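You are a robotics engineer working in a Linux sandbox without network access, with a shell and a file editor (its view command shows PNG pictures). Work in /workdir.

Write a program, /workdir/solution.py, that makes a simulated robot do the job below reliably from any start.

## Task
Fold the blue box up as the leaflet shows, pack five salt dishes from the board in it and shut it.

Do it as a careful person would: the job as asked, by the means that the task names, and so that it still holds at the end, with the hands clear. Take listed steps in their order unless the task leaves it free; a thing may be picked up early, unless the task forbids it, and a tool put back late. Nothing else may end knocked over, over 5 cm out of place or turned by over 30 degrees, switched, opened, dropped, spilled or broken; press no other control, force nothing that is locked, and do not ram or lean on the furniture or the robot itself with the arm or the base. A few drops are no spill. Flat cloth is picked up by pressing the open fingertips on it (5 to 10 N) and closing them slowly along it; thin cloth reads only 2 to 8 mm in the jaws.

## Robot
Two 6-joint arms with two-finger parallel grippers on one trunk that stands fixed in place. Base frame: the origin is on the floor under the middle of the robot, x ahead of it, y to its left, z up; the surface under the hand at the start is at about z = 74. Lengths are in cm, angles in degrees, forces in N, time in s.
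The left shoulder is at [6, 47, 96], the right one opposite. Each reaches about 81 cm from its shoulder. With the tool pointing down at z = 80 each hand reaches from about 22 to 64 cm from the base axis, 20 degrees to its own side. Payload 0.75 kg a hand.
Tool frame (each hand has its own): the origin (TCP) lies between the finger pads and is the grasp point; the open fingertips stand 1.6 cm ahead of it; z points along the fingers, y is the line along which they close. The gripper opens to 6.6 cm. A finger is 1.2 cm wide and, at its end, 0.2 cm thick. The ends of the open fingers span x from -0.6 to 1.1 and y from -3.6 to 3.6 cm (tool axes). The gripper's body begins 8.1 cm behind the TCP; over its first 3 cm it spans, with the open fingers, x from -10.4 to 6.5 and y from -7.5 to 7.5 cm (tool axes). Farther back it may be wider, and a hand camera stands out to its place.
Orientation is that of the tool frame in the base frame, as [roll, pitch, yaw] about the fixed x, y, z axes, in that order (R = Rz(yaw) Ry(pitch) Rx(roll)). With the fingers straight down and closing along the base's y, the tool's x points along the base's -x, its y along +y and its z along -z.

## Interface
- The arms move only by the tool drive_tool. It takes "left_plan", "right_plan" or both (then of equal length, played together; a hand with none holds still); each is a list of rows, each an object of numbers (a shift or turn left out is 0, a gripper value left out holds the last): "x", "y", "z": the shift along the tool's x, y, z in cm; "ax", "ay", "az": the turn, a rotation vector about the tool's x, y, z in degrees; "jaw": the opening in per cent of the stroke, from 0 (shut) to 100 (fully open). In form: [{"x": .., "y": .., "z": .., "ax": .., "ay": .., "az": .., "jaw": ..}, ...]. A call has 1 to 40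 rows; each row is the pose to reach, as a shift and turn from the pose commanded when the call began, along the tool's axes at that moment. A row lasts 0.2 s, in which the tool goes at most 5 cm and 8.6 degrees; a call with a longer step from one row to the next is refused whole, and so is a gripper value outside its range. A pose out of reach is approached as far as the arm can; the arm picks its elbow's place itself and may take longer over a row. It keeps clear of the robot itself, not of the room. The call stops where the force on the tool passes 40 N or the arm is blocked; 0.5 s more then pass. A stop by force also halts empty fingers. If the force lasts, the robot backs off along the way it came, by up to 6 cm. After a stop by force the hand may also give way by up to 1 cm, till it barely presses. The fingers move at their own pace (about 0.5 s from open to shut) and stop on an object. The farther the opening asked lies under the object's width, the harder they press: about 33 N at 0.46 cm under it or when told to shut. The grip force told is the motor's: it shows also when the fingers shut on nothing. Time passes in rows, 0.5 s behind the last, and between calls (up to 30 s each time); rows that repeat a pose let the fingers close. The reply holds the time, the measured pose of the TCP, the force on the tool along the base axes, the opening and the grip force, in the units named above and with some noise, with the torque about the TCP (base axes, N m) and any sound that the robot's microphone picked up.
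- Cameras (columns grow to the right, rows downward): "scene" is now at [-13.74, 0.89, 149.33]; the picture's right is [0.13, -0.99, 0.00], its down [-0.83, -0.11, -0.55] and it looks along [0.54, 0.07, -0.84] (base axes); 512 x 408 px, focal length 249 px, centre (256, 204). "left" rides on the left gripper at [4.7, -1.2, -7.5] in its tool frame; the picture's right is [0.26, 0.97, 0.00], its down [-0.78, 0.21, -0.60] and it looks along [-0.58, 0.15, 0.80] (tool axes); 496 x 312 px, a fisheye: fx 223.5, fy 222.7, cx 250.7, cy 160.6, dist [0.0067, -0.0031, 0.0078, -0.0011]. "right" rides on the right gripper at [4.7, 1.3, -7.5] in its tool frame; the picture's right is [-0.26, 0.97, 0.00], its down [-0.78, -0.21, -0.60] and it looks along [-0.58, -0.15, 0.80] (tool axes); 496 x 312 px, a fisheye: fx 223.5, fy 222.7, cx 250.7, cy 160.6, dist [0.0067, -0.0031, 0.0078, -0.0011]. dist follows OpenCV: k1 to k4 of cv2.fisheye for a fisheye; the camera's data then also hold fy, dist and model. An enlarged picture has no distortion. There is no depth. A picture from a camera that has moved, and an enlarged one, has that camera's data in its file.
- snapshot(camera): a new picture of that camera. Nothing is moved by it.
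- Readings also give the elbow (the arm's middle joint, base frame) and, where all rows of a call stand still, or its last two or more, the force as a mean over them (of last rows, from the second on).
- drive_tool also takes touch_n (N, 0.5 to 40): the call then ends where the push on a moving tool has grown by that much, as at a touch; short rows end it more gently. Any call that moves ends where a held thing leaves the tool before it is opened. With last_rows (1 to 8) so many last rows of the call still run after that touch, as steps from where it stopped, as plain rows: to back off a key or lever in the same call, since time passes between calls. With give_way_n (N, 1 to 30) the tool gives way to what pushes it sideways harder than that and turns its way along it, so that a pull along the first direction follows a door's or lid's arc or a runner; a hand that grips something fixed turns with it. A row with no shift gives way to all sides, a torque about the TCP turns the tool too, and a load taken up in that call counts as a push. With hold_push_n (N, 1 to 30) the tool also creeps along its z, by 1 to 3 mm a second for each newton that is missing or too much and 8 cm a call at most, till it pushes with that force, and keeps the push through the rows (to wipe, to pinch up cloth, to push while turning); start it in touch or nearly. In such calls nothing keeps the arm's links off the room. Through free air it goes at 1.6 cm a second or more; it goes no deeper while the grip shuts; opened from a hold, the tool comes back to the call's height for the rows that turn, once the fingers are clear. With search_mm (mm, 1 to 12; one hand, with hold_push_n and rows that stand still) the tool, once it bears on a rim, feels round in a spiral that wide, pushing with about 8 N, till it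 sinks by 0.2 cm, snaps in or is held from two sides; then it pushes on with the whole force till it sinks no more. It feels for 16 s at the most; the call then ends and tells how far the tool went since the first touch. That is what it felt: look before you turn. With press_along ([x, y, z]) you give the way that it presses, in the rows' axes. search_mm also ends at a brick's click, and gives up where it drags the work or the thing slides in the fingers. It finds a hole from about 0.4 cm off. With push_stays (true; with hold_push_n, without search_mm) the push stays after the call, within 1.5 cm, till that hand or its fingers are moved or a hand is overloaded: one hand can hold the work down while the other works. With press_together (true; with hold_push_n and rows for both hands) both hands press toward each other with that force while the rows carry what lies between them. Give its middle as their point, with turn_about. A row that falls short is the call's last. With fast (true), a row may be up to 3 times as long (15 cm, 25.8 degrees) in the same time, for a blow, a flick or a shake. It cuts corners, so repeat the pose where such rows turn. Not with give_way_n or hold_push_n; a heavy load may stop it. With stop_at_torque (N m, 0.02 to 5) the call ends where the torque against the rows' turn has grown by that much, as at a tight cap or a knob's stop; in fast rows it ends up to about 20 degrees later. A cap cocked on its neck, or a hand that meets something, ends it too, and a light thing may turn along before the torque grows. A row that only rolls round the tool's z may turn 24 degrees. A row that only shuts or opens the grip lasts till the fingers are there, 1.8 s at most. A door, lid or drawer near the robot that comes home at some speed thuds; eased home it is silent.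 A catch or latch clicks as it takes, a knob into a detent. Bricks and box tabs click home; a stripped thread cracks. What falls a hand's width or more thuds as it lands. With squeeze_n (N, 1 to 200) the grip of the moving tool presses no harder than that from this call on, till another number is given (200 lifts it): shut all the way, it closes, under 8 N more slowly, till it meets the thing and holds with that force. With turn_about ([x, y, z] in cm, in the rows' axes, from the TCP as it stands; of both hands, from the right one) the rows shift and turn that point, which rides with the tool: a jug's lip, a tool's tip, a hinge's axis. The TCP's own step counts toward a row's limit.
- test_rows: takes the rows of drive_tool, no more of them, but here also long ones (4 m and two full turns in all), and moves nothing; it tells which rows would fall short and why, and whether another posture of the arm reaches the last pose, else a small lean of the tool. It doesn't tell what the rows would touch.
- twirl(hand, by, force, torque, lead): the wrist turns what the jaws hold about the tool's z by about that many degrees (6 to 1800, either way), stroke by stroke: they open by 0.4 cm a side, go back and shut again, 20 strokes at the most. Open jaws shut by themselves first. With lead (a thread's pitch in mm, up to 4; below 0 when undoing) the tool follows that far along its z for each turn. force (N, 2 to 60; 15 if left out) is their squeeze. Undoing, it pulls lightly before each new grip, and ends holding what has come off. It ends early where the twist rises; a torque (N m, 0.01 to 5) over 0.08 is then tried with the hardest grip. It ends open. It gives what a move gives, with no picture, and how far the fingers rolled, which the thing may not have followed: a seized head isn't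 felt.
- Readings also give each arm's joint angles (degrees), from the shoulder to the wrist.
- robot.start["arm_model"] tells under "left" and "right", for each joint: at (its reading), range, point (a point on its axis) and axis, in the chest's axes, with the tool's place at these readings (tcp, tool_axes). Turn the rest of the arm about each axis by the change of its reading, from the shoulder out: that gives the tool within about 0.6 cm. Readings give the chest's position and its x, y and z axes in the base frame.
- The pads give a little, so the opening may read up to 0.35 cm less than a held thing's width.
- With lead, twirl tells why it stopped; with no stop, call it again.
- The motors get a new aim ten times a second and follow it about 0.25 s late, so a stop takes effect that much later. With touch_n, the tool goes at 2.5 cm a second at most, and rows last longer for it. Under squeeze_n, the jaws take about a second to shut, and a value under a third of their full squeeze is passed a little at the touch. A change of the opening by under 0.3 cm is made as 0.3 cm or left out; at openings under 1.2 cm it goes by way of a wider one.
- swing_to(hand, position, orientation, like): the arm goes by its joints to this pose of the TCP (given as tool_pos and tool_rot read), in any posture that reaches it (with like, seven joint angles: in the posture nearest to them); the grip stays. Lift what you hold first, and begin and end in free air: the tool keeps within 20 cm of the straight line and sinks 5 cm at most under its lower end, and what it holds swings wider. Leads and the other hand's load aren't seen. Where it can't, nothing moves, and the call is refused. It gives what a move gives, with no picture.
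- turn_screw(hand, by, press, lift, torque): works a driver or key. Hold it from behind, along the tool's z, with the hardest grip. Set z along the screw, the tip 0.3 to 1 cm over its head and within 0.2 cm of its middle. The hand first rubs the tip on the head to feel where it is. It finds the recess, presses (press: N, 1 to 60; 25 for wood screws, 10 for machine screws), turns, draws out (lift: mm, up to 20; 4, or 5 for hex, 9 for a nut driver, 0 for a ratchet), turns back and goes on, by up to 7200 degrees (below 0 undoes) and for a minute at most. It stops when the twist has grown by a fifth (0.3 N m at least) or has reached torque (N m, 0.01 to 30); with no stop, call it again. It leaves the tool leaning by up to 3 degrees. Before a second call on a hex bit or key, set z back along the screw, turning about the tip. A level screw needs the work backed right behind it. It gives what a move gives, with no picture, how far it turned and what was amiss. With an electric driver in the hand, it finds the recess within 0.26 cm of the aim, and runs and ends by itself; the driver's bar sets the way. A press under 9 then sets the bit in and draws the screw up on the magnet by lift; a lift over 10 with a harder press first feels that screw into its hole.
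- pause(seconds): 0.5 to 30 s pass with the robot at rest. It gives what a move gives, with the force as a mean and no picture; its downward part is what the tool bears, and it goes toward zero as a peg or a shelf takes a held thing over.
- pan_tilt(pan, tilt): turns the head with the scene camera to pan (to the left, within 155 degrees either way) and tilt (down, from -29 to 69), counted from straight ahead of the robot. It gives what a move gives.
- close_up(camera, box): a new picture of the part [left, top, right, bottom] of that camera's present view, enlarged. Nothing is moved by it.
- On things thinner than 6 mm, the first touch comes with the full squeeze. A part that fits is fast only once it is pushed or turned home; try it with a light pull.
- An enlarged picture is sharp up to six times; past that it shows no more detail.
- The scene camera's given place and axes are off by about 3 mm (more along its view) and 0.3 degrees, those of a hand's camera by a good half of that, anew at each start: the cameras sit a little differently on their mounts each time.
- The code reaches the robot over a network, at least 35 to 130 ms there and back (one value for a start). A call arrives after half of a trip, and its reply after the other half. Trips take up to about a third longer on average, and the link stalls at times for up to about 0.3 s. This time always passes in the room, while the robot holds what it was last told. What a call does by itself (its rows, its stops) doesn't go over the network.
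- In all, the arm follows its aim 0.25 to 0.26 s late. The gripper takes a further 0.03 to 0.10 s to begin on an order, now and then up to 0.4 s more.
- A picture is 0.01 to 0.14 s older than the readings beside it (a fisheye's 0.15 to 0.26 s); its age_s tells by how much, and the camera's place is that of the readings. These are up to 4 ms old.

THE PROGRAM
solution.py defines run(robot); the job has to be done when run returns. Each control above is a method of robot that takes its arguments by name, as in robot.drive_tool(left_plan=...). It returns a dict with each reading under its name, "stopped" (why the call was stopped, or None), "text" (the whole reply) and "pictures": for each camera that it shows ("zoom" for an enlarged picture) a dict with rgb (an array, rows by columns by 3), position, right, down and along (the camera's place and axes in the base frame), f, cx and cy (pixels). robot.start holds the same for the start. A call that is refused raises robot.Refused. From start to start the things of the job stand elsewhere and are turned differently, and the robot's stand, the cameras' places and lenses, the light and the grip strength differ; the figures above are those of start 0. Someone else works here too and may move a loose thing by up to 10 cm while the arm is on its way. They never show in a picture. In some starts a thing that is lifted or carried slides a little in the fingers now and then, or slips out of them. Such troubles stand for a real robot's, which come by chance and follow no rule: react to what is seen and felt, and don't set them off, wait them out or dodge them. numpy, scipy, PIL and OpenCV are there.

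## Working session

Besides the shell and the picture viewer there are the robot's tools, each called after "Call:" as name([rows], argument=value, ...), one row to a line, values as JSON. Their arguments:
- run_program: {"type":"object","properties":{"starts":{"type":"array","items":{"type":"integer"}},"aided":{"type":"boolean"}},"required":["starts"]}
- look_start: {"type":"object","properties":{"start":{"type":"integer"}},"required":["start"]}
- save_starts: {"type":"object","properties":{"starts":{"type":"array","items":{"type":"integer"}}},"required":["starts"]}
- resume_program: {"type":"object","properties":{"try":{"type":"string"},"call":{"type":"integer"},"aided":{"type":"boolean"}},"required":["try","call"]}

Start 0 reads:
time_s: 0.0
left_tool_pos: [35.24, 22.48, 99.95]
left_tool_rot: [179.6, -0.5, -180.0]
left_contact_force: [-0.2, -0.6, 1.1]
left_wrist_torque: [0.01, 0.04, -0.02]
left_finger_gap: 6.6
left_grip_force: 0.0
left_joint angles: [39.9, 5.7, 0.0, 94.6, 0.1, 80.4, 39.9]
left_elbow: [12.79, 41.31, 125.3]
right_tool_pos: [28.62, -4.86, 107.47]
right_tool_rot: [-179.3, -0.4, -179.9]
right_contact_force: [-1.1, -1.2, -1.6]
right_wrist_torque: [0.11, -0.02, -0.01]
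right_finger_gap: 6.6
right_grip_force: 0.0
right_joint angles: [61.8, 27.3, 0.0, 48.2, 0.0, 105.3, 61.7]
right_elbow: [15.01, -30.21, 119.91]
chest position: [-0.01, -0.01, 96.01]
chest axes: [[1.0, 0.0004, 0.0], [-0.0004, 1.0, 0.0], [0.0, 0.0, 1.0]]
head pan, tilt: [7.3, 56.9]
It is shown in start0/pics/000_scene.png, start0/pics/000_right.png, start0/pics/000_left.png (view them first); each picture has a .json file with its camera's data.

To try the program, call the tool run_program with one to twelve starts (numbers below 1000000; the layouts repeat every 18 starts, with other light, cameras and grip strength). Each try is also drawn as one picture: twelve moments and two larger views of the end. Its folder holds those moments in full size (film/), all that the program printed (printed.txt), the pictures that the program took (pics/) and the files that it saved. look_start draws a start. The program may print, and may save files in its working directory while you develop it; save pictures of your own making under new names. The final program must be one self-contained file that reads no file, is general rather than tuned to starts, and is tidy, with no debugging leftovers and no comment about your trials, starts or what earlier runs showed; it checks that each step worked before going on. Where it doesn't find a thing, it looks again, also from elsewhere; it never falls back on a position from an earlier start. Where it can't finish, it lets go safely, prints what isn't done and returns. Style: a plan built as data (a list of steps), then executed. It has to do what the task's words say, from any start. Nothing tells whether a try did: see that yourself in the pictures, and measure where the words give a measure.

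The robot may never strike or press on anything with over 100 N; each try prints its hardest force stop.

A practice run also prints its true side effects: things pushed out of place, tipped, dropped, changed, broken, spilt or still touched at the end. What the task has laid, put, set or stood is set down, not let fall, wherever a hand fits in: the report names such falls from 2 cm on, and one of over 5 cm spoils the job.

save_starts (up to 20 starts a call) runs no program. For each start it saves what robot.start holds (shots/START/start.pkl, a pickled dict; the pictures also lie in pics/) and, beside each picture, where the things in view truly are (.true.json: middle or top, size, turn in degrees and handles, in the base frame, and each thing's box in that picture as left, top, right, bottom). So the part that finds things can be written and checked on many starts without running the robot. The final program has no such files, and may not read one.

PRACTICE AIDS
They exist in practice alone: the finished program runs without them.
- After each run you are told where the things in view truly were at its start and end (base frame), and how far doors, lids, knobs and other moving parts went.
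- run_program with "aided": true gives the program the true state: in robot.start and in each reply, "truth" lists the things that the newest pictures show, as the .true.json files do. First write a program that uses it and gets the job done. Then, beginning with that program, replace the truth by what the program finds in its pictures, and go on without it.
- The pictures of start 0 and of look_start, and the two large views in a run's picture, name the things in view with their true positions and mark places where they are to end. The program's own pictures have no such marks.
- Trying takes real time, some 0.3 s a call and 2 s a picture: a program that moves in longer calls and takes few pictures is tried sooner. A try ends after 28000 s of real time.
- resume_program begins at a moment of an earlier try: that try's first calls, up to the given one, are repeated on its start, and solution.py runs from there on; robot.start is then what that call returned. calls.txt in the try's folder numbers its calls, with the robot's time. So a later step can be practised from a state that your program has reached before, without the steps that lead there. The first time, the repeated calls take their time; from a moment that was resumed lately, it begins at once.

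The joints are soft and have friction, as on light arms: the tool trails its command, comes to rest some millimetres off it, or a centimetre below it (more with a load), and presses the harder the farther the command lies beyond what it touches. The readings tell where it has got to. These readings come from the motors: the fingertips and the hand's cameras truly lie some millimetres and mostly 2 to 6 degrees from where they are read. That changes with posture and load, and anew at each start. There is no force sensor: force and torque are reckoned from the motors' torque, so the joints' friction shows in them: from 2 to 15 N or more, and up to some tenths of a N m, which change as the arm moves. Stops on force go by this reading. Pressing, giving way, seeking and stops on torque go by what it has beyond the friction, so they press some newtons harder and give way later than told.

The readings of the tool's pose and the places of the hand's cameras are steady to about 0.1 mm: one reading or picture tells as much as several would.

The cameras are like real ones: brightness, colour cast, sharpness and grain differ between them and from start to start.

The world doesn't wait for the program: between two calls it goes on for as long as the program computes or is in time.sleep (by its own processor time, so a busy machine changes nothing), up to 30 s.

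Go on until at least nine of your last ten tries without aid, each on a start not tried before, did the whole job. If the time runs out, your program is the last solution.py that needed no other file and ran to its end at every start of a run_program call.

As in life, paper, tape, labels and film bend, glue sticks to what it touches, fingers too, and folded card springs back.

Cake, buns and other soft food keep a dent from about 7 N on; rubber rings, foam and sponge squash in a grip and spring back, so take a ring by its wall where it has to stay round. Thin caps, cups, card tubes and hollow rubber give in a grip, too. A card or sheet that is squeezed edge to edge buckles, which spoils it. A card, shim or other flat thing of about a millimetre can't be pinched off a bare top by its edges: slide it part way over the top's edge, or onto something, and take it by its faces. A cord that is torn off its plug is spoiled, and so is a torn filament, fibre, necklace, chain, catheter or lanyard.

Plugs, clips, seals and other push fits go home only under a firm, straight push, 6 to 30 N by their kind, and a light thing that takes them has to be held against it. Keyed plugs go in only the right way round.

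```bash
cd /workdir && ls -laR . | head -50 && cat start0/pics/*.json && nproc && free -g && python3 -c "import cv2, scipy, numpy; print(cv2.__version__, scipy.__version__, numpy.__version__)"
```

```text
.:
total 16
drwxr-xr-x  4 agent agent 4096 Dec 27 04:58 .
drwxr-xr-x 22 root  root  4096 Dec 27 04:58 ..
drwxr-xr-x  2 agent agent 4096 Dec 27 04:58 pics
drwxr-xr-x  3 agent agent 4096 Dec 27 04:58 start0

./pics:
total 8
drwxr-xr-x 2 agent agent 4096 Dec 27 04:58 .
drwxr-xr-x 4 agent agent 4096 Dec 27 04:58 ..

./start0:
total 12
drwxr-xr-x 3 agent agent 4096 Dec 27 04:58 .
drwxr-xr-x 4 agent agent 4096 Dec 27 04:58 ..
drwxr-xr-x 2 agent agent 4096 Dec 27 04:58 pics

./start0/pics:
total 776
drwxr-xr-x 2 agent agent   4096 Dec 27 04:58 .
drwxr-xr-x 3 agent agent   4096 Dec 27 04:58 ..
-rw-r--r-- 1 agent agent    270 Jan  1  1970 000_left.json
-rw-r--r-- 1 agent agent 239043 Jan  1  1970 000_left.png
-rw-r--r-- 1 agent agent    274 Jan  1  1970 000_right.json
-rw-r--r-- 1 agent agent 209107 Jan  1  1970 000_right.png
-rw-r--r-- 1 agent agent    196 Jan  1  1970 000_scene.json
-rw-r--r-- 1 agent agent 319348 Jan  1  1970 000_scene.png
{"position": [30.56, 21.21, 107.47], "right": [-0.2561, 0.9666, 0.0089], "down": [0.7818, 0.2018, 0.59], "along": [0.5684, 0.158, -0.8074], "f": 223.5, "cx": 250.7, "cy": 160.6, "fy": 222.7, "dist": [0.0067, -0.0031, 0.0078, -0.0011], "model": "fisheye", "age_s": 0.185}{"position": [23.91, -3.43, 115.0], "right": [0.2554, 0.9668, -0.0142], "down": [0.7805, -0.1975, 0.5932], "along": [0.5706, -0.1626, -0.8049], "f": 223.5, "cx": 250.7, "cy": 160.6, "fy": 222.7, "dist": [0.0067, -0.0031, 0.0078, -0.0011], "model": "fisheye", "age_s": 0.198}{"position": [-13.74, 0.89, 149.33], "right": [0.1275, -0.9918, 0.0], "down": [-0.8305, -0.1067, -0.5467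], "along": [0.5423, 0.0697, -0.8373], "f": 249.2, "cx": 256.0, "cy": 204.0, "age_s": 0.021}2
               total        used        free      shared  buff/cache   available
Mem:               3           0           3           0           0           3
Swap:              0           0           0
4.12.0 1.16.1 2.3.5
```

View /workdir/start0/pics/000_scene.png

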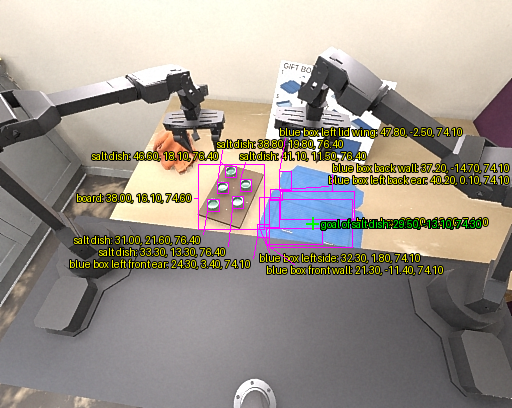

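View /workdir/start0/pics/000_right.png

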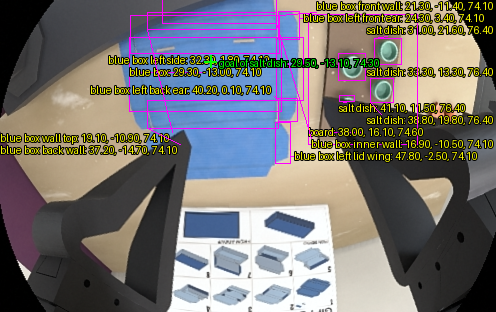

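View /workdir/start0/pics/000_left.png

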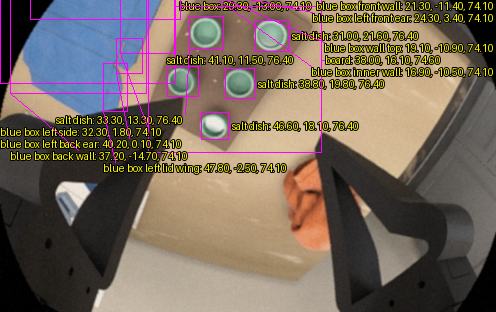

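Call:
save_starts(starts=[0,1,2,3,4,5,6,7,8,9,10,11,12,13,14,15,16,17])

```text
shots/0: start.pkl, pics/000_scene.true.json, pics/000_right.true.json, pics/000_left.true.json
shots/1: start.pkl, pics/000_scene.true.json, pics/000_right.true.json, pics/000_left.true.json
shots/2: start.pkl, pics/000_scene.true.json, pics/000_right.true.json, pics/000_left.true.json
shots/3: start.pkl, pics/000_scene.true.json, pics/000_right.true.json, pics/000_left.true.json
shots/4: start.pkl, pics/000_scene.true.json, pics/000_right.true.json, pics/000_left.true.json
shots/5: start.pkl, pics/000_scene.true.json, pics/000_right.true.json, pics/000_left.true.json
shots/6: start.pkl, pics/000_scene.true.json, pics/000_right.true.json, pics/000_left.true.json
shots/7: start.pkl, pics/000_scene.true.json, pics/000_right.true.json, pics/000_left.true.json
shots/8: start.pkl, pics/000_scene.true.json, pics/000_right.true.json, pics/000_left.true.json
shots/9: start.pkl, pics/000_scene.true.json, pics/000_right.true.json, pics/000_left.true.json
shots/10: start.pkl, pics/000_scene.true.json, pics/000_right.true.json, pics/000_left.true.json
shots/11: start.pkl, pics/000_scene.true.json, pics/000_right.true.json, pics/000_left.true.json
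shots/12: start.pkl, pics/000_scene.true.json, pics/000_right.true.json, pics/000_left.true.json
shots/13: start.pkl, pics/000_scene.true.json, pics/000_right.true.json, pics/000_left.true.json
shots/14: start.pkl, pics/000_scene.true.json, pics/000_right.true.json, pics/000_left.true.json
shots/15: start.pkl, pics/000_scene.true.json, pics/000_right.true.json, pics/000_left.true.json
shots/16: start.pkl, pics/000_scene.true.json, pics/000_right.true.json, pics/000_left.true.json
shots/17: start.pkl, pics/000_scene.true.json, pics/000_right.true.json, pics/000_left.true.json
```

```bash
cd /workdir && ls -R shots/0 && cat shots/0/pics/000_scene.true.json && echo && python3 -c "
import pickle
d=pickle.load(open('shots/0/start.pkl','rb'))
for k,v in d.items():
    if k=='pictures':
        for c,p in v.items(): print(c,{a:(b if a!='rgb' else b.shape) for a,b in p.items()})
    else: print(k,':',v)
"
```

```text
shots/0:
pics
start.pkl

shots/0/pics:
000_left.json
000_left.png
000_left.true.json
000_right.json
000_right.png
000_right.true.json
000_scene.json
000_scene.png
000_scene.true.json
{"time_s": 0.0, "things": [{"name": "blue box", "centre": [29.3, -13.0, 74.1], "size": [26.3, 12.3, 0.3], "yaw": -102.0, "tilt": 0, "foot_top_z": [74.0, 74.3], "box": [269, 199, 352, 247]}, {"name": "salt dish", "centre": [41.1, 11.5, 76.4], "size": [4.1, 4.1, 2.4], "yaw": -103.0, "tilt": 0, "foot_top_z": [75.2, 77.6], "box": [240, 179, 251, 191]}, {"name": "blue box inside", "top": [29.5, -13.1, 74.3], "size": [23.6, 8.6], "yaw": -102.0}, {"name": "salt dish", "centre": [31.0, 21.6, 76.4], "size": [4.1, 4.1, 2.4], "yaw": -103.0, "tilt": 0, "foot_top_z": [75.2, 77.6], "box": [207, 199, 219, 211]}, {"name": "salt dish", "centre": [46.6, 18.1, 76.4], "size": [4.1, 4.1, 2.4], "yaw": -103.0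, "tilt": 0, "foot_top_z": [75.2, 77.6], "box": [225, 166, 236, 177]}, {"name": "salt dish", "centre": [33.3, 13.3, 76.4], "size": [4.1, 4.1, 2.4], "yaw": -103.0, "tilt": 0, "foot_top_z": [75.2, 77.6], "box": [232, 196, 243, 208]}, {"name": "salt dish", "centre": [38.8, 19.8, 76.4], "size": [4.1, 4.1, 2.4], "yaw": -103.0, "tilt": 0, "foot_top_z": [75.2, 77.6], "box": [217, 182, 228, 193]}, {"name": "board", "centre": [38.0, 16.1, 74.6], "size": [16.0, 25.0, 1.2], "yaw": -103.0, "tilt": 0, "foot_top_z": [74.0, 75.2], "box": [198, 164, 264, 229]}, {"name": "blue box left side", "centre": [32.3, 1.8, 74.1], "moves": "turns", "axis": [0.98, -0.2, 0.0], "pivot": [32.0, -0.2, 74.1], "now": 0.0, "shut_open": [90.0, 0.0], "box": [259, 197, 279, 227]}, {"name": "blue box left front ear", "centre": [24.3, 3.4, 74.1], "handles": [[22.3, 3.0, 74.1]], "moves": "turns", "axis": [0.2, 0.98, 0.0], "pivot": [26.7, 3.0, 74.1], "now": 0.0, "shut_open": [90.0, 0.0], "box": [257, 224, 269, 237]}, {"name": "blue box left back ear", "centre": [40.2, 0.1, 74.1], "handles": [[41.6, -1.0, 74.1]], "moves": "turns", "axis": [-0.2, -0.98, 0.0], "pivot": [38.1, 0.6, 74.1], "now": 0.0, "shut_open": [90.0, 0.0], "box": [270, 189, 282, 200]}, {"name": "blue box front wall", "centre": [21.3, -11.4, 74.1], "moves": "turns", "axis": [0.2, 0.98, 0.0], "pivot": [23.3, -11.8, 74.1], "now": -0.0, "shut_open": [90.0, 0.0], "box": [266, 228, 322, 244]}, {"name": "blue box wall top", "centre": [19.1, -10.9, 74.1], "moves": "turns", "axis": [0.2, 0.98, 0.0], "pivot": [19.4, -11.0, 74.1], "now": -0.0, "shut_open": [90.0, 0.0]}, {"name": "blue box inner wall", "centre": [16.9, -10.5, 74.1], "handles": [[15.8, -10.3, 74.1]], "moves": "turns", "axis": [0.2, 0.98, 0.0], "pivot": [18.8, -10.9, 74.1], "now": -0.0, "shut_open":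 [90.0, 0.0]}, {"name": "blue box back wall", "centre": [37.2, -14.7, 74.1], "moves": "turns", "axis": [-0.2, -0.98, 0.0], "pivot": [35.3, -14.3, 74.1], "now": -0.0, "shut_open": [90.0, 0.0], "box": [280, 191, 354, 219]}, {"name": "blue box left lid wing", "centre": [47.8, -2.5, 74.1], "handles": [[48.8, -1.8, 74.1]], "moves": "turns", "axis": [0.98, -0.2, 0.0], "pivot": [47.3, -3.8, 74.1], "now": 0.0, "shut_open": [90.0, 0.0], "box": [279, 171, 291, 190]}]}
stopped : None
text : time_s: 0.0
left_tool_pos: [35.24, 22.48, 99.95]
left_tool_rot: [179.6, -0.5, -180.0]
left_contact_force: [-0.2, -0.6, 1.1]
left_wrist_torque: [0.01, 0.04, -0.02]
left_finger_gap: 6.6
left_grip_force: 0.0
left_joint angles: [39.9, 5.7, 0.0, 94.6, 0.1, 80.4, 39.9]
left_elbow: [12.79, 41.31, 125.3]
right_tool_pos: [28.62, -4.86, 107.47]
right_tool_rot: [-179.3, -0.4, -179.9]
right_contact_force: [-1.1, -1.2, -1.6]
right_wrist_torque: [0.11, -0.02, -0.01]
right_finger_gap: 6.6
right_grip_force: 0.0
right_joint angles: [61.8, 27.3, 0.0, 48.2, 0.0, 105.3, 61.7]
right_elbow: [15.01, -30.21, 119.91]
chest position: [-0.01, -0.01, 96.01]
chest axes: [[1.0, 0.0004, 0.0], [-0.0004, 1.0, 0.0], [0.0, 0.0, 1.0]]
head pan, tilt: [7.3, 56.9]
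time_s : 0.0
left_tool_pos : [35.24, 22.48, 99.95]
left_tool_rot : [179.6, -0.5, -180.0]
left_contact_force : [-0.2, -0.6, 1.1]
left_wrist_torque : [0.01, 0.04, -0.02]
left_finger_gap : 6.6
left_grip_force : 0.0
left_joint angles : [39.9, 5.7, 0.0, 94.6, 0.1, 80.4, 39.9]
left_elbow : [12.79, 41.31, 125.3]
right_tool_pos : [28.62, -4.86, 107.47]
right_tool_rot : [-179.3, -0.4, -179.9]
right_contact_force : [-1.1, -1.2, -1.6]
right_wrist_torque : [0.11, -0.02, -0.01]
right_finger_gap : 6.6
right_grip_force : 0.0
right_joint angles : [61.8, 27.3, 0.0, 48.2, 0.0, 105.3, 61.7]
right_elbow : [15.01, -30.21, 119.91]
chest position : [-0.01, -0.01, 96.01]
chest axes : [[1.0, 0.0004, 0.0], [-0.0004, 1.0, 0.0], [0.0, 0.0, 1.0]]
head pan, tilt : [7.3, 56.9]
scene {'position': array([-13.74,   0.89, 149.33]), 'right': array([ 0.1275, -0.9918,  0.    ]), 'down': array([-0.8305, -0.1067, -0.5467]), 'along': array([ 0.5423,  0.0697, -0.8373]), 'f': 249.2, 'cx': 256.0, 'cy': 204.0, 'age_s': 0.021, 'rgb': (408, 512, 3)}
right {'position': array([ 23.91,  -3.43, 115.  ]), 'right': array([ 0.2554,  0.9668, -0.0142]), 'down': array([ 0.7805, -0.1975,  0.5932]), 'along': array([ 0.5706, -0.1626, -0.8049]), 'f': 223.5, 'cx': 250.7, 'cy': 160.6, 'fy': 222.7, 'dist': array([ 0.0067, -0.0031,  0.0078, -0.0011]), 'model': 'fisheye', 'age_s': 0.198, 'rgb': (312, 496, 3)}
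left {'position': array([ 30.56,  21.21, 107.47]), 'right': array([-0.2561,  0.9666,  0.0089]), 'down': array([0.7818, 0.2018, 0.59  ]), 'along': array([ 0.5684,  0.158 , -0.8074]), 'f': 223.5, 'cx': 250.7, 'cy': 160.6, 'fy': 222.7, 'dist': array([ 0.0067, -0.0031,  0.0078, -0.0011]), 'model': 'fisheye', 'age_s': 0.185, 'rgb': (312, 496, 3)}
arm_model : {'left': {'at': [39.95, 5.68, 0.0, 94.58, 0.07, 80.41, 39.91], 'range': [[-175.0, 175.0], [-104.0, 70.0], [0.0, 0.0], [2.0, 178.0], [-175.0, 175.0], [-105.0, 126.0], [-175.0, 175.0]], 'point': [[6.0, 47.0, -4.8], [6.0, 47.0, 0.0], [6.0, 47.0, 0.0], [12.82, 41.29, 29.26], [27.91, 28.65, 25.7], [35.45, 22.33, 23.92], [35.35, 22.4, 13.45]], 'axis': [[0.0, 0.0, -1.0], [0.6421, 0.7666, 0.0], [0.0, 0.0, 0.0], [0.6421, 0.7666, 0.0], [-0.7544, 0.6318, 0.1781], [0.6419, 0.7668, -0.0013], [0.0097, -0.0065, 0.9999]], 'slides': [False, False, False, False, False, False, False], 'tcp': [35.26, 22.46, 3.95], 'tool_axes': [[-1.0, -0.0003, 0.0089], [-0.0003, 1.0, 0.0065], [-0.009, 0.0065, -0.9999]]}, 'right': {'at': [61.78, 27.34, 0.0, 48.16, 0.01, 105.33, 61.69], 'range': [[-175.0, 175.0], [-104.0, 70.0], [0.0, 0.0], [2.0, 178.0], [-175.0, 175.0], [-105.0, 126.0], [-175.0, 175.0]], 'point': [[6.0, -47.0, -4.81], [6.0, -47.0, 0.0], [6.0, -47.0, 0.0], [15.02, -30.2, 23.91], [24.17, -13.14, 28.92], [28.75, -4.61, 31.42], [28.68, -4.74, 20.95]], 'axis': [[0.0, 0.0, 1.0], [-0.8811, 0.4729, 0.0], [0.0, 0.0, 0.0], [-0.8811, 0.4729, 0.0], [0.4578, 0.8531, 0.2504], [-0.8811, 0.4729, 0.0001], [-0.007, -0.0128, -0.9999]], 'slides': [False, False, False, False, False, False, False], 'tcp': [28.62, -4.86, 11.45], 'tool_axes': [[-1.0, -0.0007, 0.0062], [-0.0008, 0.9999, -0.0128], [-0.0062, -0.0128, -0.9999]]}}
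```

```bash
cd /workdir && mkdir -p v && python3 -c "
import pickle,cv2,numpy as np
ims=[]
for s in range(18):
    d=pickle.load(open(f'shots/{s}/start.pkl','rb'))
    im=d['pictures']['scene']['rgb'][:,:,::-1].copy()
    cv2.putText(im,str(s),(5,25),0,0.8,(0,0,255),2)
    ims.append(im)
for k in range(2):
    a=ims[9*k:9*k+9]
    cv2.imwrite(f'v/scenes{k}.png',np.vstack([np.hstack(a[3*i:3*i+3]) for i in range(3)]))
d=pickle.load(open(f'shots/0/start.pkl','rb'))
cv2.imwrite('v/r0.png',cv2.resize(d['pictures']['right']['rgb'][::-1,::-1,::-1],None,fx=3,fy=3,interpolation=cv2.INTER_CUBIC))
"
```

```text
(no output)
```

View /workdir/v/scenes0.png

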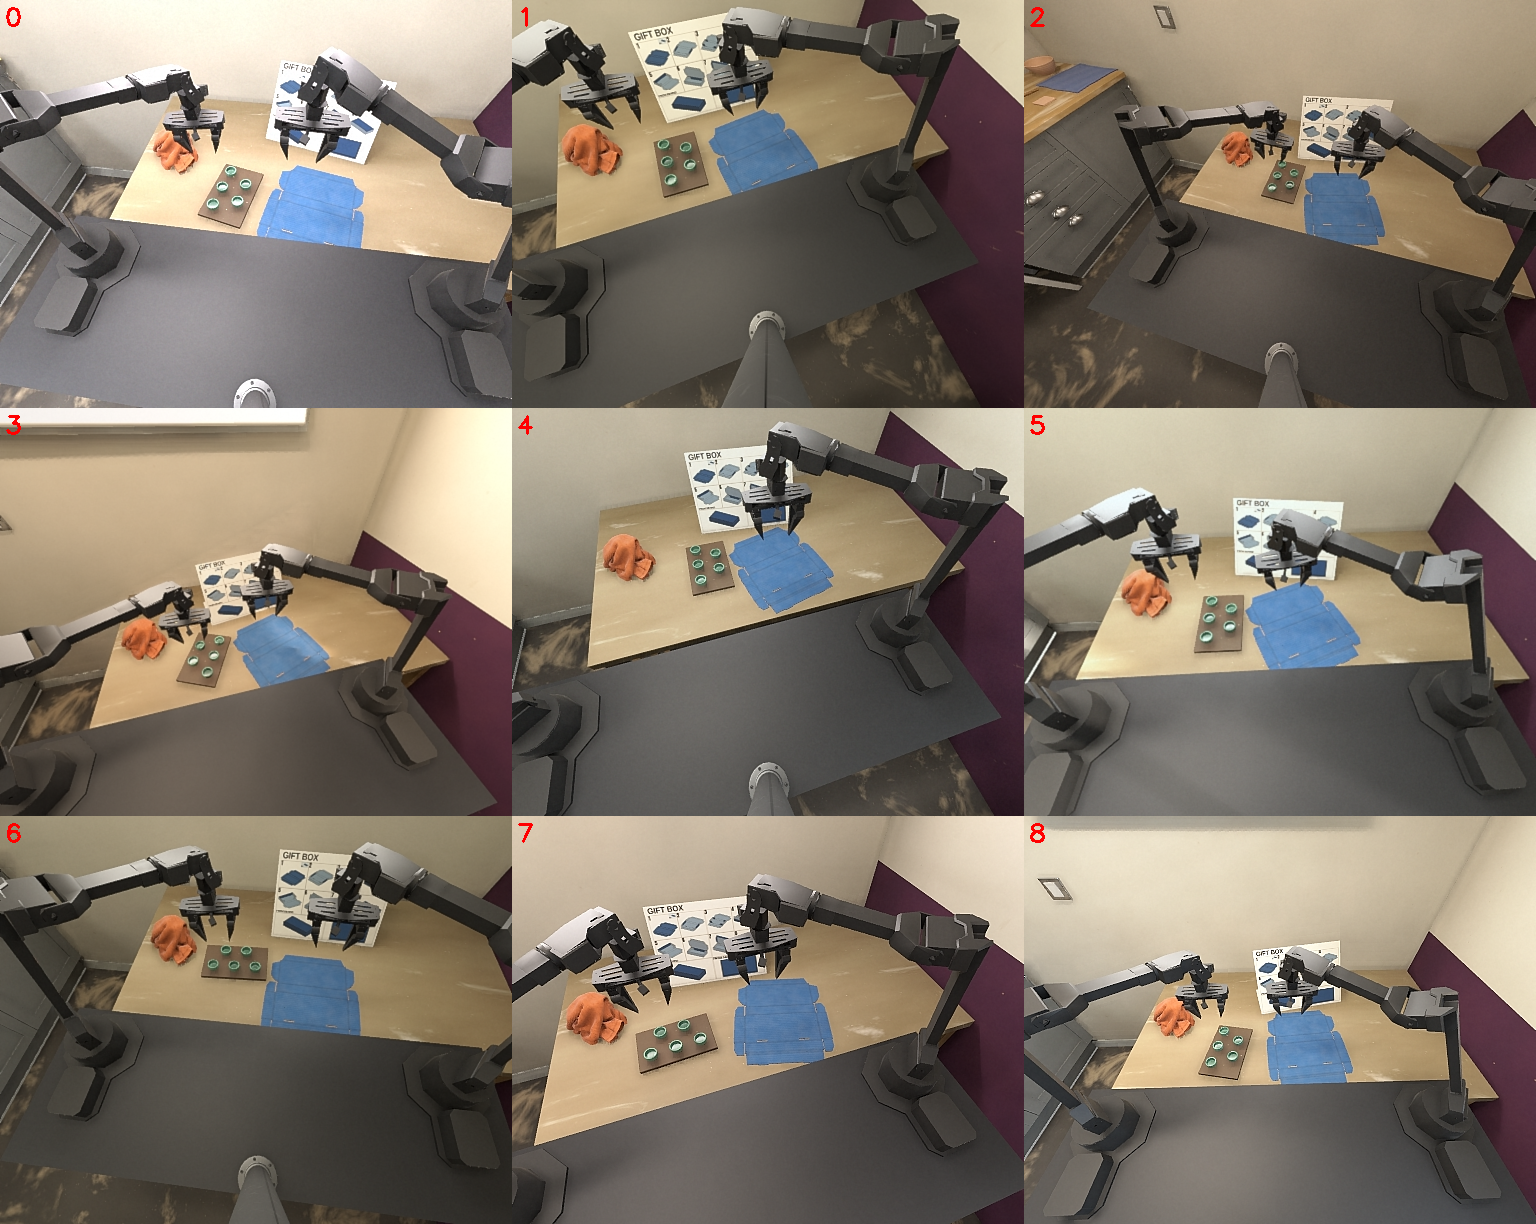

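View /workdir/v/scenes1.png

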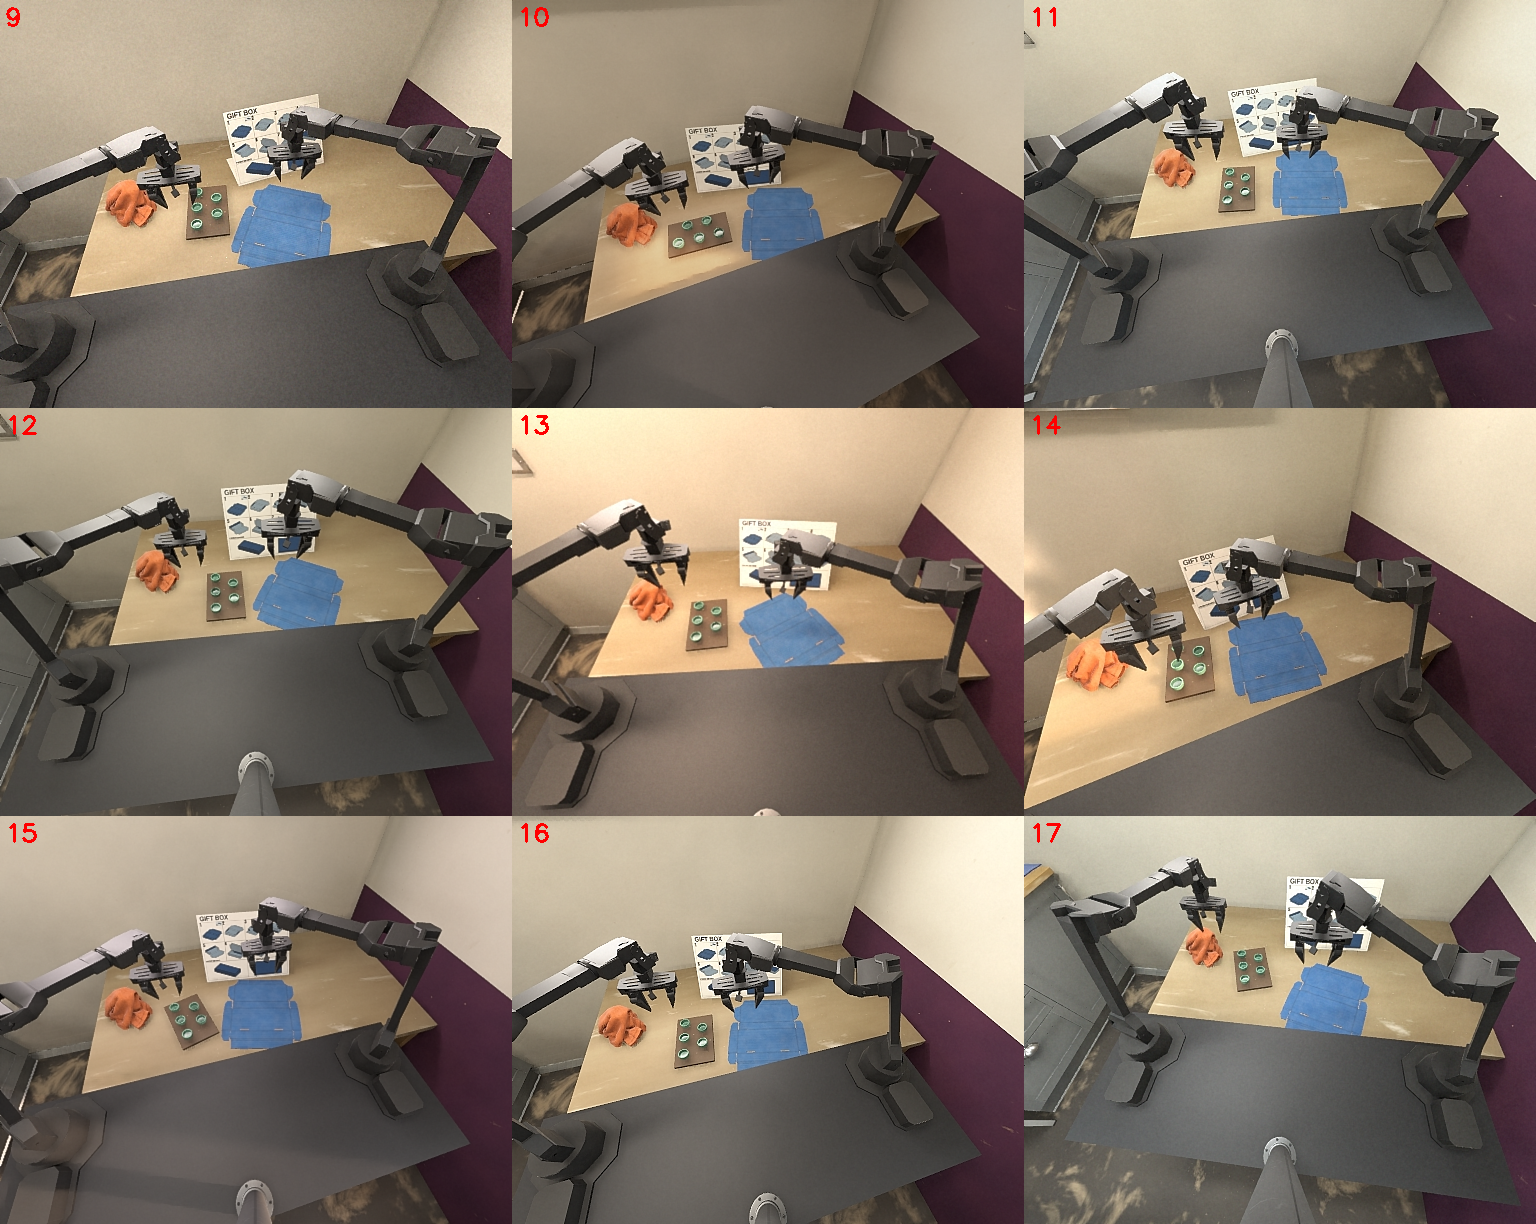

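View /workdir/v/r0.png

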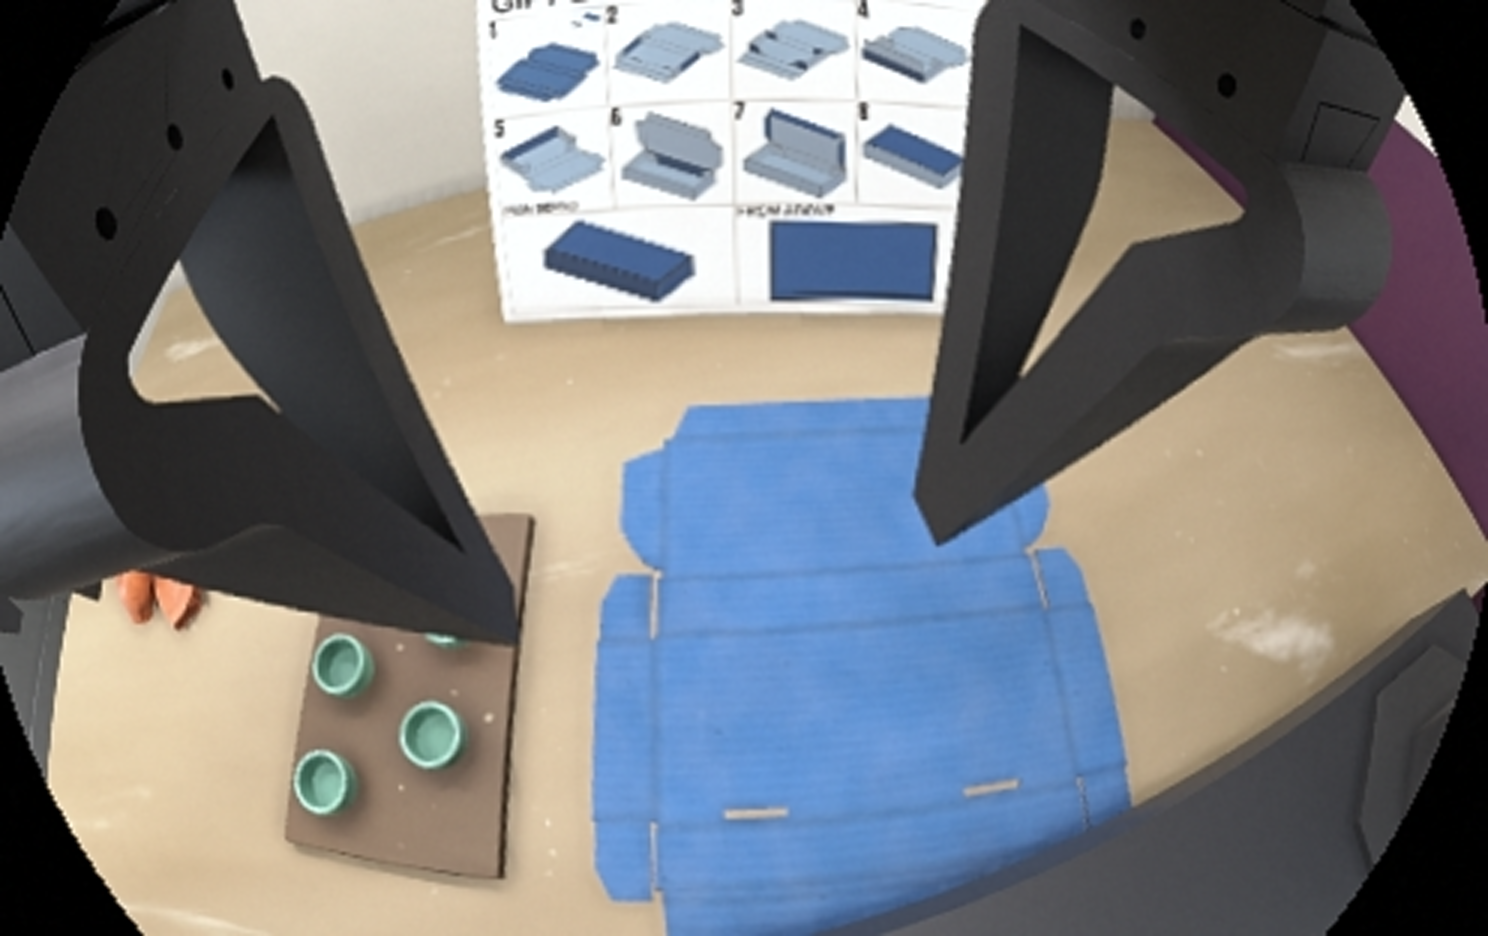

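```bash
cd /workdir && python3 -c "
import json,pickle
for s in range(18):
    th={}
    dishes=[]
    for c in ['scene','left','right']:
        for t in json.load(open(f'shots/{s}/pics/000_{c}.true.json'))['things']:
            if t['name']=='salt dish':
                if t['centre'] not in dishes: dishes.append(t['centre']); ds=t['size']
            else: th[t['name']]=t
    b=th['blue box']; d=pickle.load(open(f'shots/{s}/start.pkl','rb'))
    print(s,b['centre'],b['size'],round(b['yaw']+90),th['blue box inside']['size'],'board',th['board']['centre'],th['board']['size'],th['board']['yaw'],ds,len(dishes), d['chest position'], d['head pan, tilt'], d['pictures']['scene']['position'], d['pictures']['scene']['f'])
    if s in(4,): 
        for k,v in th.items(): print('    ',v)
"
cat > solution.py <<'EOF'
import numpy as np, cv2
def run(robot):
    def sv(r,n,c):
        cv2.imwrite(n+'.png', r['pictures'][c]['rgb'][:,:,::-1])
    r=robot.drive_tool(right_plan=[{'y':-4*(i+1)} for i in range(7)])
    print(r['text']); print(r['pictures'].keys())
    r=robot.snapshot(camera='scene'); print(r['text'])
    r=robot.close_up(camera='scene',box=[260,55,410,170]); print(r['text']); print({k:v for k,v in r['pictures']['zoom'].items() if k!='rgb'}, r['pictures']['zoom']['rgb'].shape)
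    r=robot.close_up(camera='scene',box=[268,70,338,125])
    r=robot.close_up(camera='scene',box=[330,75,400,130])
    r=robot.close_up(camera='scene',box=[268,95,338,150])
    r=robot.close_up(camera='scene',box=[320,100,390,155])
    r=robot.close_up(camera='scene',box=[245,155,380,260])
    r=robot.close_up(camera='left',box=[140,0,320,160]); print({k:v for k,v in r['pictures']['zoom'].items() if k!='rgb'}, r['pictures']['zoom']['rgb'].shape)
    print([m for m in dir(robot)])
EOF
```

```text
0 [29.3, -13.0, 74.1] [26.3, 12.3, 0.3] -12 [23.6, 8.6] board [38.0, 16.1, 74.6] [16.0, 25.0, 1.2] -103.0 [4.1, 4.1, 2.4] 5 [-0.01, -0.01, 96.01] [7.3, 56.9] [-13.74   0.89 149.33] 249.2
1 [31.0, -17.6, 74.1] [26.3, 12.3, 0.3] 9 [23.6, 8.6] board [41.5, 13.2, 74.6] [16.0, 25.0, 1.2] -90.0 [4.1, 4.1, 2.4] 5 [0.01, -0.0, 95.99] [-19.0, 66.7] [-15.16  -1.91 148.22] 231.1
2 [36.1, -12.8, 74.1] [26.3, 12.3, 0.3] 14 [23.6, 8.6] board [47.7, 17.2, 74.6] [16.0, 25.0, 1.2] -92.0 [4.1, 4.1, 2.4] 5 [0.0, 0.01, 96.0] [15.8, 56.7] [-13.94   1.91 149.35] 193.0
3 [32.8, -27.5, 74.1] [26.3, 12.3, 0.3] 19 [23.6, 8.6] board [40.6, 6.3, 74.6] [16.0, 25.0, 1.2] 66.0 [4.1, 4.1, 2.4] 5 [-0.0, -0.01, 96.0] [-14.1, 44.2] [-12.76  -2.   151.01] 204.8Traceback (most recent call last):
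  File "<string>", line 12, in <module>
    print(s,b['centre'],b['size'],round(b['yaw']+90),th['blue box inside']['size'],'board',th['board']['centre'],th['board']['size'],th['board']['yaw'],ds,len(dishes), d['chest position'], d['head pan, tilt'], d['pictures']['scene']['position'], d['pictures']['scene']['f'])
                                                                                           ~~^^^^^^^^^
KeyError: 'board'
```

Call:
run_program(starts=[0], aided=true)

```text
start 0: the program ran to its end; ended at 3 s after 9 calls; force stops 0; side effects: none; picture: runs/002_start0/film.png
truly, at the start (base frame, cm): blue box middle [29.3, -13.0, 74.1], turned -102.0 degrees; salt dish middle [41.1, 11.5, 76.4], turned -103.0 degrees; blue box inside top [29.5, -13.1, 74.3], turned -102.0 degrees; salt dish middle [31.0, 21.6, 76.4], turned -103.0 degrees; salt dish middle [46.6, 18.1, 76.4], turned -103.0 degrees; salt dish middle [33.3, 13.3, 76.4], turned -103.0 degrees; salt dish middle [38.8, 19.8, 76.4], turned -103.0 degrees; board middle [38.0, 16.1, 74.6], turned -103.0 degrees; blue box left side middle [32.3, 1.8, 74.1], turned to 0.0 degrees (shut 90.0, open 0.0); blue box left front ear middle [24.3, 3.4, 74.1], turned to 0.0 degrees (shut 90.0, open 0.0); blue box left back ear middle [40.2, 0.1, 74.1], turned to 0.0 degrees (shut 90.0, open 0.0); blue box front wall middle [21.3, -11.4, 74.1], turned to -0.0 degrees (shut 90.0, open 0.0); blue box wall top middle [19.1, -10.9, 74.1], turned to -0.0 degrees (shut 90.0, open 0.0); blue box inner wall middle [16.9, -10.5, 74.1], turned to -0.0 degrees (shut 90.0, open 0.0); blue box back wall middle [37.2, -14.7, 74.1], turned to -0.0 degrees (shut 90.0, open 0.0); blue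 box left lid wing middle [47.8, -2.5, 74.1], turned to 0.0 degrees (shut 90.0, open 0.0)
truly, at the end (base frame, cm): blue box middle [29.3, -13.0, 74.1], turned -102.0 degrees; salt dish middle [41.1, 11.5, 76.4], turned -103.0 degrees; blue box inside top [29.5, -13.1, 74.3], turned -102.0 degrees; salt dish middle [31.0, 21.6, 76.4], turned -103.0 degrees; salt dish middle [46.6, 18.1, 76.4], turned -103.0 degrees; salt dish middle [33.3, 13.3, 76.4], turned -103.0 degrees; salt dish middle [38.8, 19.8, 76.4], turned -103.0 degrees; board middle [38.0, 16.1, 74.6], turned -103.0 degrees; blue box left side middle [32.3, 1.8, 74.1], turned to 0.0 degrees (shut 90.0, open 0.0); blue box left front ear middle [24.3, 3.4, 74.1], turned to 0.0 degrees (shut 90.0, open 0.0); blue box right side middle [26.2, -27.8, 74.1], turned to 0.0 degrees (shut 90.0, open 0.0); blue box right back ear middle [34.1, -29.4, 74.1], turned to 0.0 degrees (shut 90.0, open 0.0); blue box left back ear middle [40.2, 0.1, 74.1], turned to 0.0 degrees (shut 90.0, open 0.0); blue box right front ear middle [18.2, -26.2, 74.1], turned to 0.0 degrees (shut 90.0, open 0.0); blue box right lid wing middle [42.1, -30.1, 74.1], turned to 0.0 degrees (shut 90.0, open 0.0); blue box left lid wing middle [47.8, -2.5, 74.1], turned to 0.0 degrees (shut 90.0, open 0.0)
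truly, parts that move: blue box left side turns from 90 (shut) to 0 (open) degrees: 0 at the start, 0 to 0 on the way, 0 at the end; blue box left front ear turns from 90 (shut) to 0 (open) degrees: 0 at the start, 0 to 0 on the way, 0 at the end; blue box left back ear turns from 90 (shut) to 0 (open) degrees: 0 at the start, 0 to 0 on the way, 0 at the end; blue box front wall turns from 90 (shut) to 0 (open) degrees: -0 at the start, -0 to -0 on the way, -0 at the end; blue box wall top turns from 90 (shut) to 0 (open) degrees: -0 at the start, -0 to -0 on the way, -0 at the end; blue box inner wall turns from 90 (shut) to 0 (open) degrees: -0 at the start, -0 to -0 on the way, -0 at the end; blue box back wall turns from 90 (shut) to 0 (open) degrees: -0 at the start, -0 to -0 on the way, -0 at the end; blue box left lid wing turns from 90 (shut) to 0 (open) degrees: 0 at the start, 0 to 0 on the way, 0 at the end
time_s: 2.0
left_tool_pos: [35.24, 22.43, 99.95]
left_tool_rot: [179.8, -0.6, -179.9]
left_contact_force: [-1.8, 0.9, -1.6]
left_wrist_torque: [0.01, -0.11, 0.04]
left_finger_gap: 6.6
left_grip_force: 0.0
left_joint angles: [39.9, 5.7, 0.0, 94.6, 0.3, 80.4, 39.9]
left_elbow: [12.79, 41.31, 125.3]
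right_tool_pos: [28.66, -32.59, 107.51]
right_tool_rot: [-179.5, -0.5, -179.8]
right_contact_force: [10.0, 7.8, 7.4]
right_wrist_torque: [-0.1, -0.01, -0.05]
right_finger_gap: 6.6
right_grip_force: 0.1
right_joint angles: [32.6, -16.7, 0.0, 104.7, -0.1, 92.7, 32.4]
right_elbow: [3.6, -48.6, 126.39]
right joints allow a turn about the tool's z of: [140.0, -200.0]
chest position: [-0.01, -0.01, 96.01]
chest axes: [[1.0, 0.0, 0.0], [0.0, 1.0, 0.0], [0.0, 0.0, 1.0]]
head pan, tilt: [7.3, 56.9]
dict_keys([])
taken
3.41 times; it has an f, cx and cy of its own
{'position': array([-13.74,   0.9 , 149.33]), 'right': array([ 0.127 , -0.9919,  0.    ]), 'down': array([-0.8305, -0.1064, -0.5467]), 'along': array([ 0.5423,  0.0695, -0.8373]), 'f': 850.7, 'cx': -13.7, 'cy': 516.3, 'age_s': 0.02} (408, 512, 3)
{'position': array([ 30.58,  21.19, 107.49]), 'right': array([-0.2571,  0.9664,  0.0066]), 'down': array([0.783 , 0.2042, 0.5876]), 'along': array([ 0.5665,  0.1562, -0.8091]), 'f': 467.0, 'cx': 312.8, 'cy': 476.4, 'age_s': 0.159} (496, 496, 3)
['Refused', '__class__', '__delattr__', '__dict__', '__dir__', '__doc__', '__eq__', '__firstlineno__', '__format__', '__ge__', '__getattr__', '__getattribute__', '__getstate__', '__gt__', '__hash__', '__init__', '__init_subclass__', '__le__', '__lt__', '__module__', '__ne__', '__new__', '__reduce__', '__reduce_ex__', '__repr__', '__setattr__', '__sizeof__', '__static_attributes__', '__str__', '__subclasshook__', '__weakref__', '_answer', '_n', 'start']
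```

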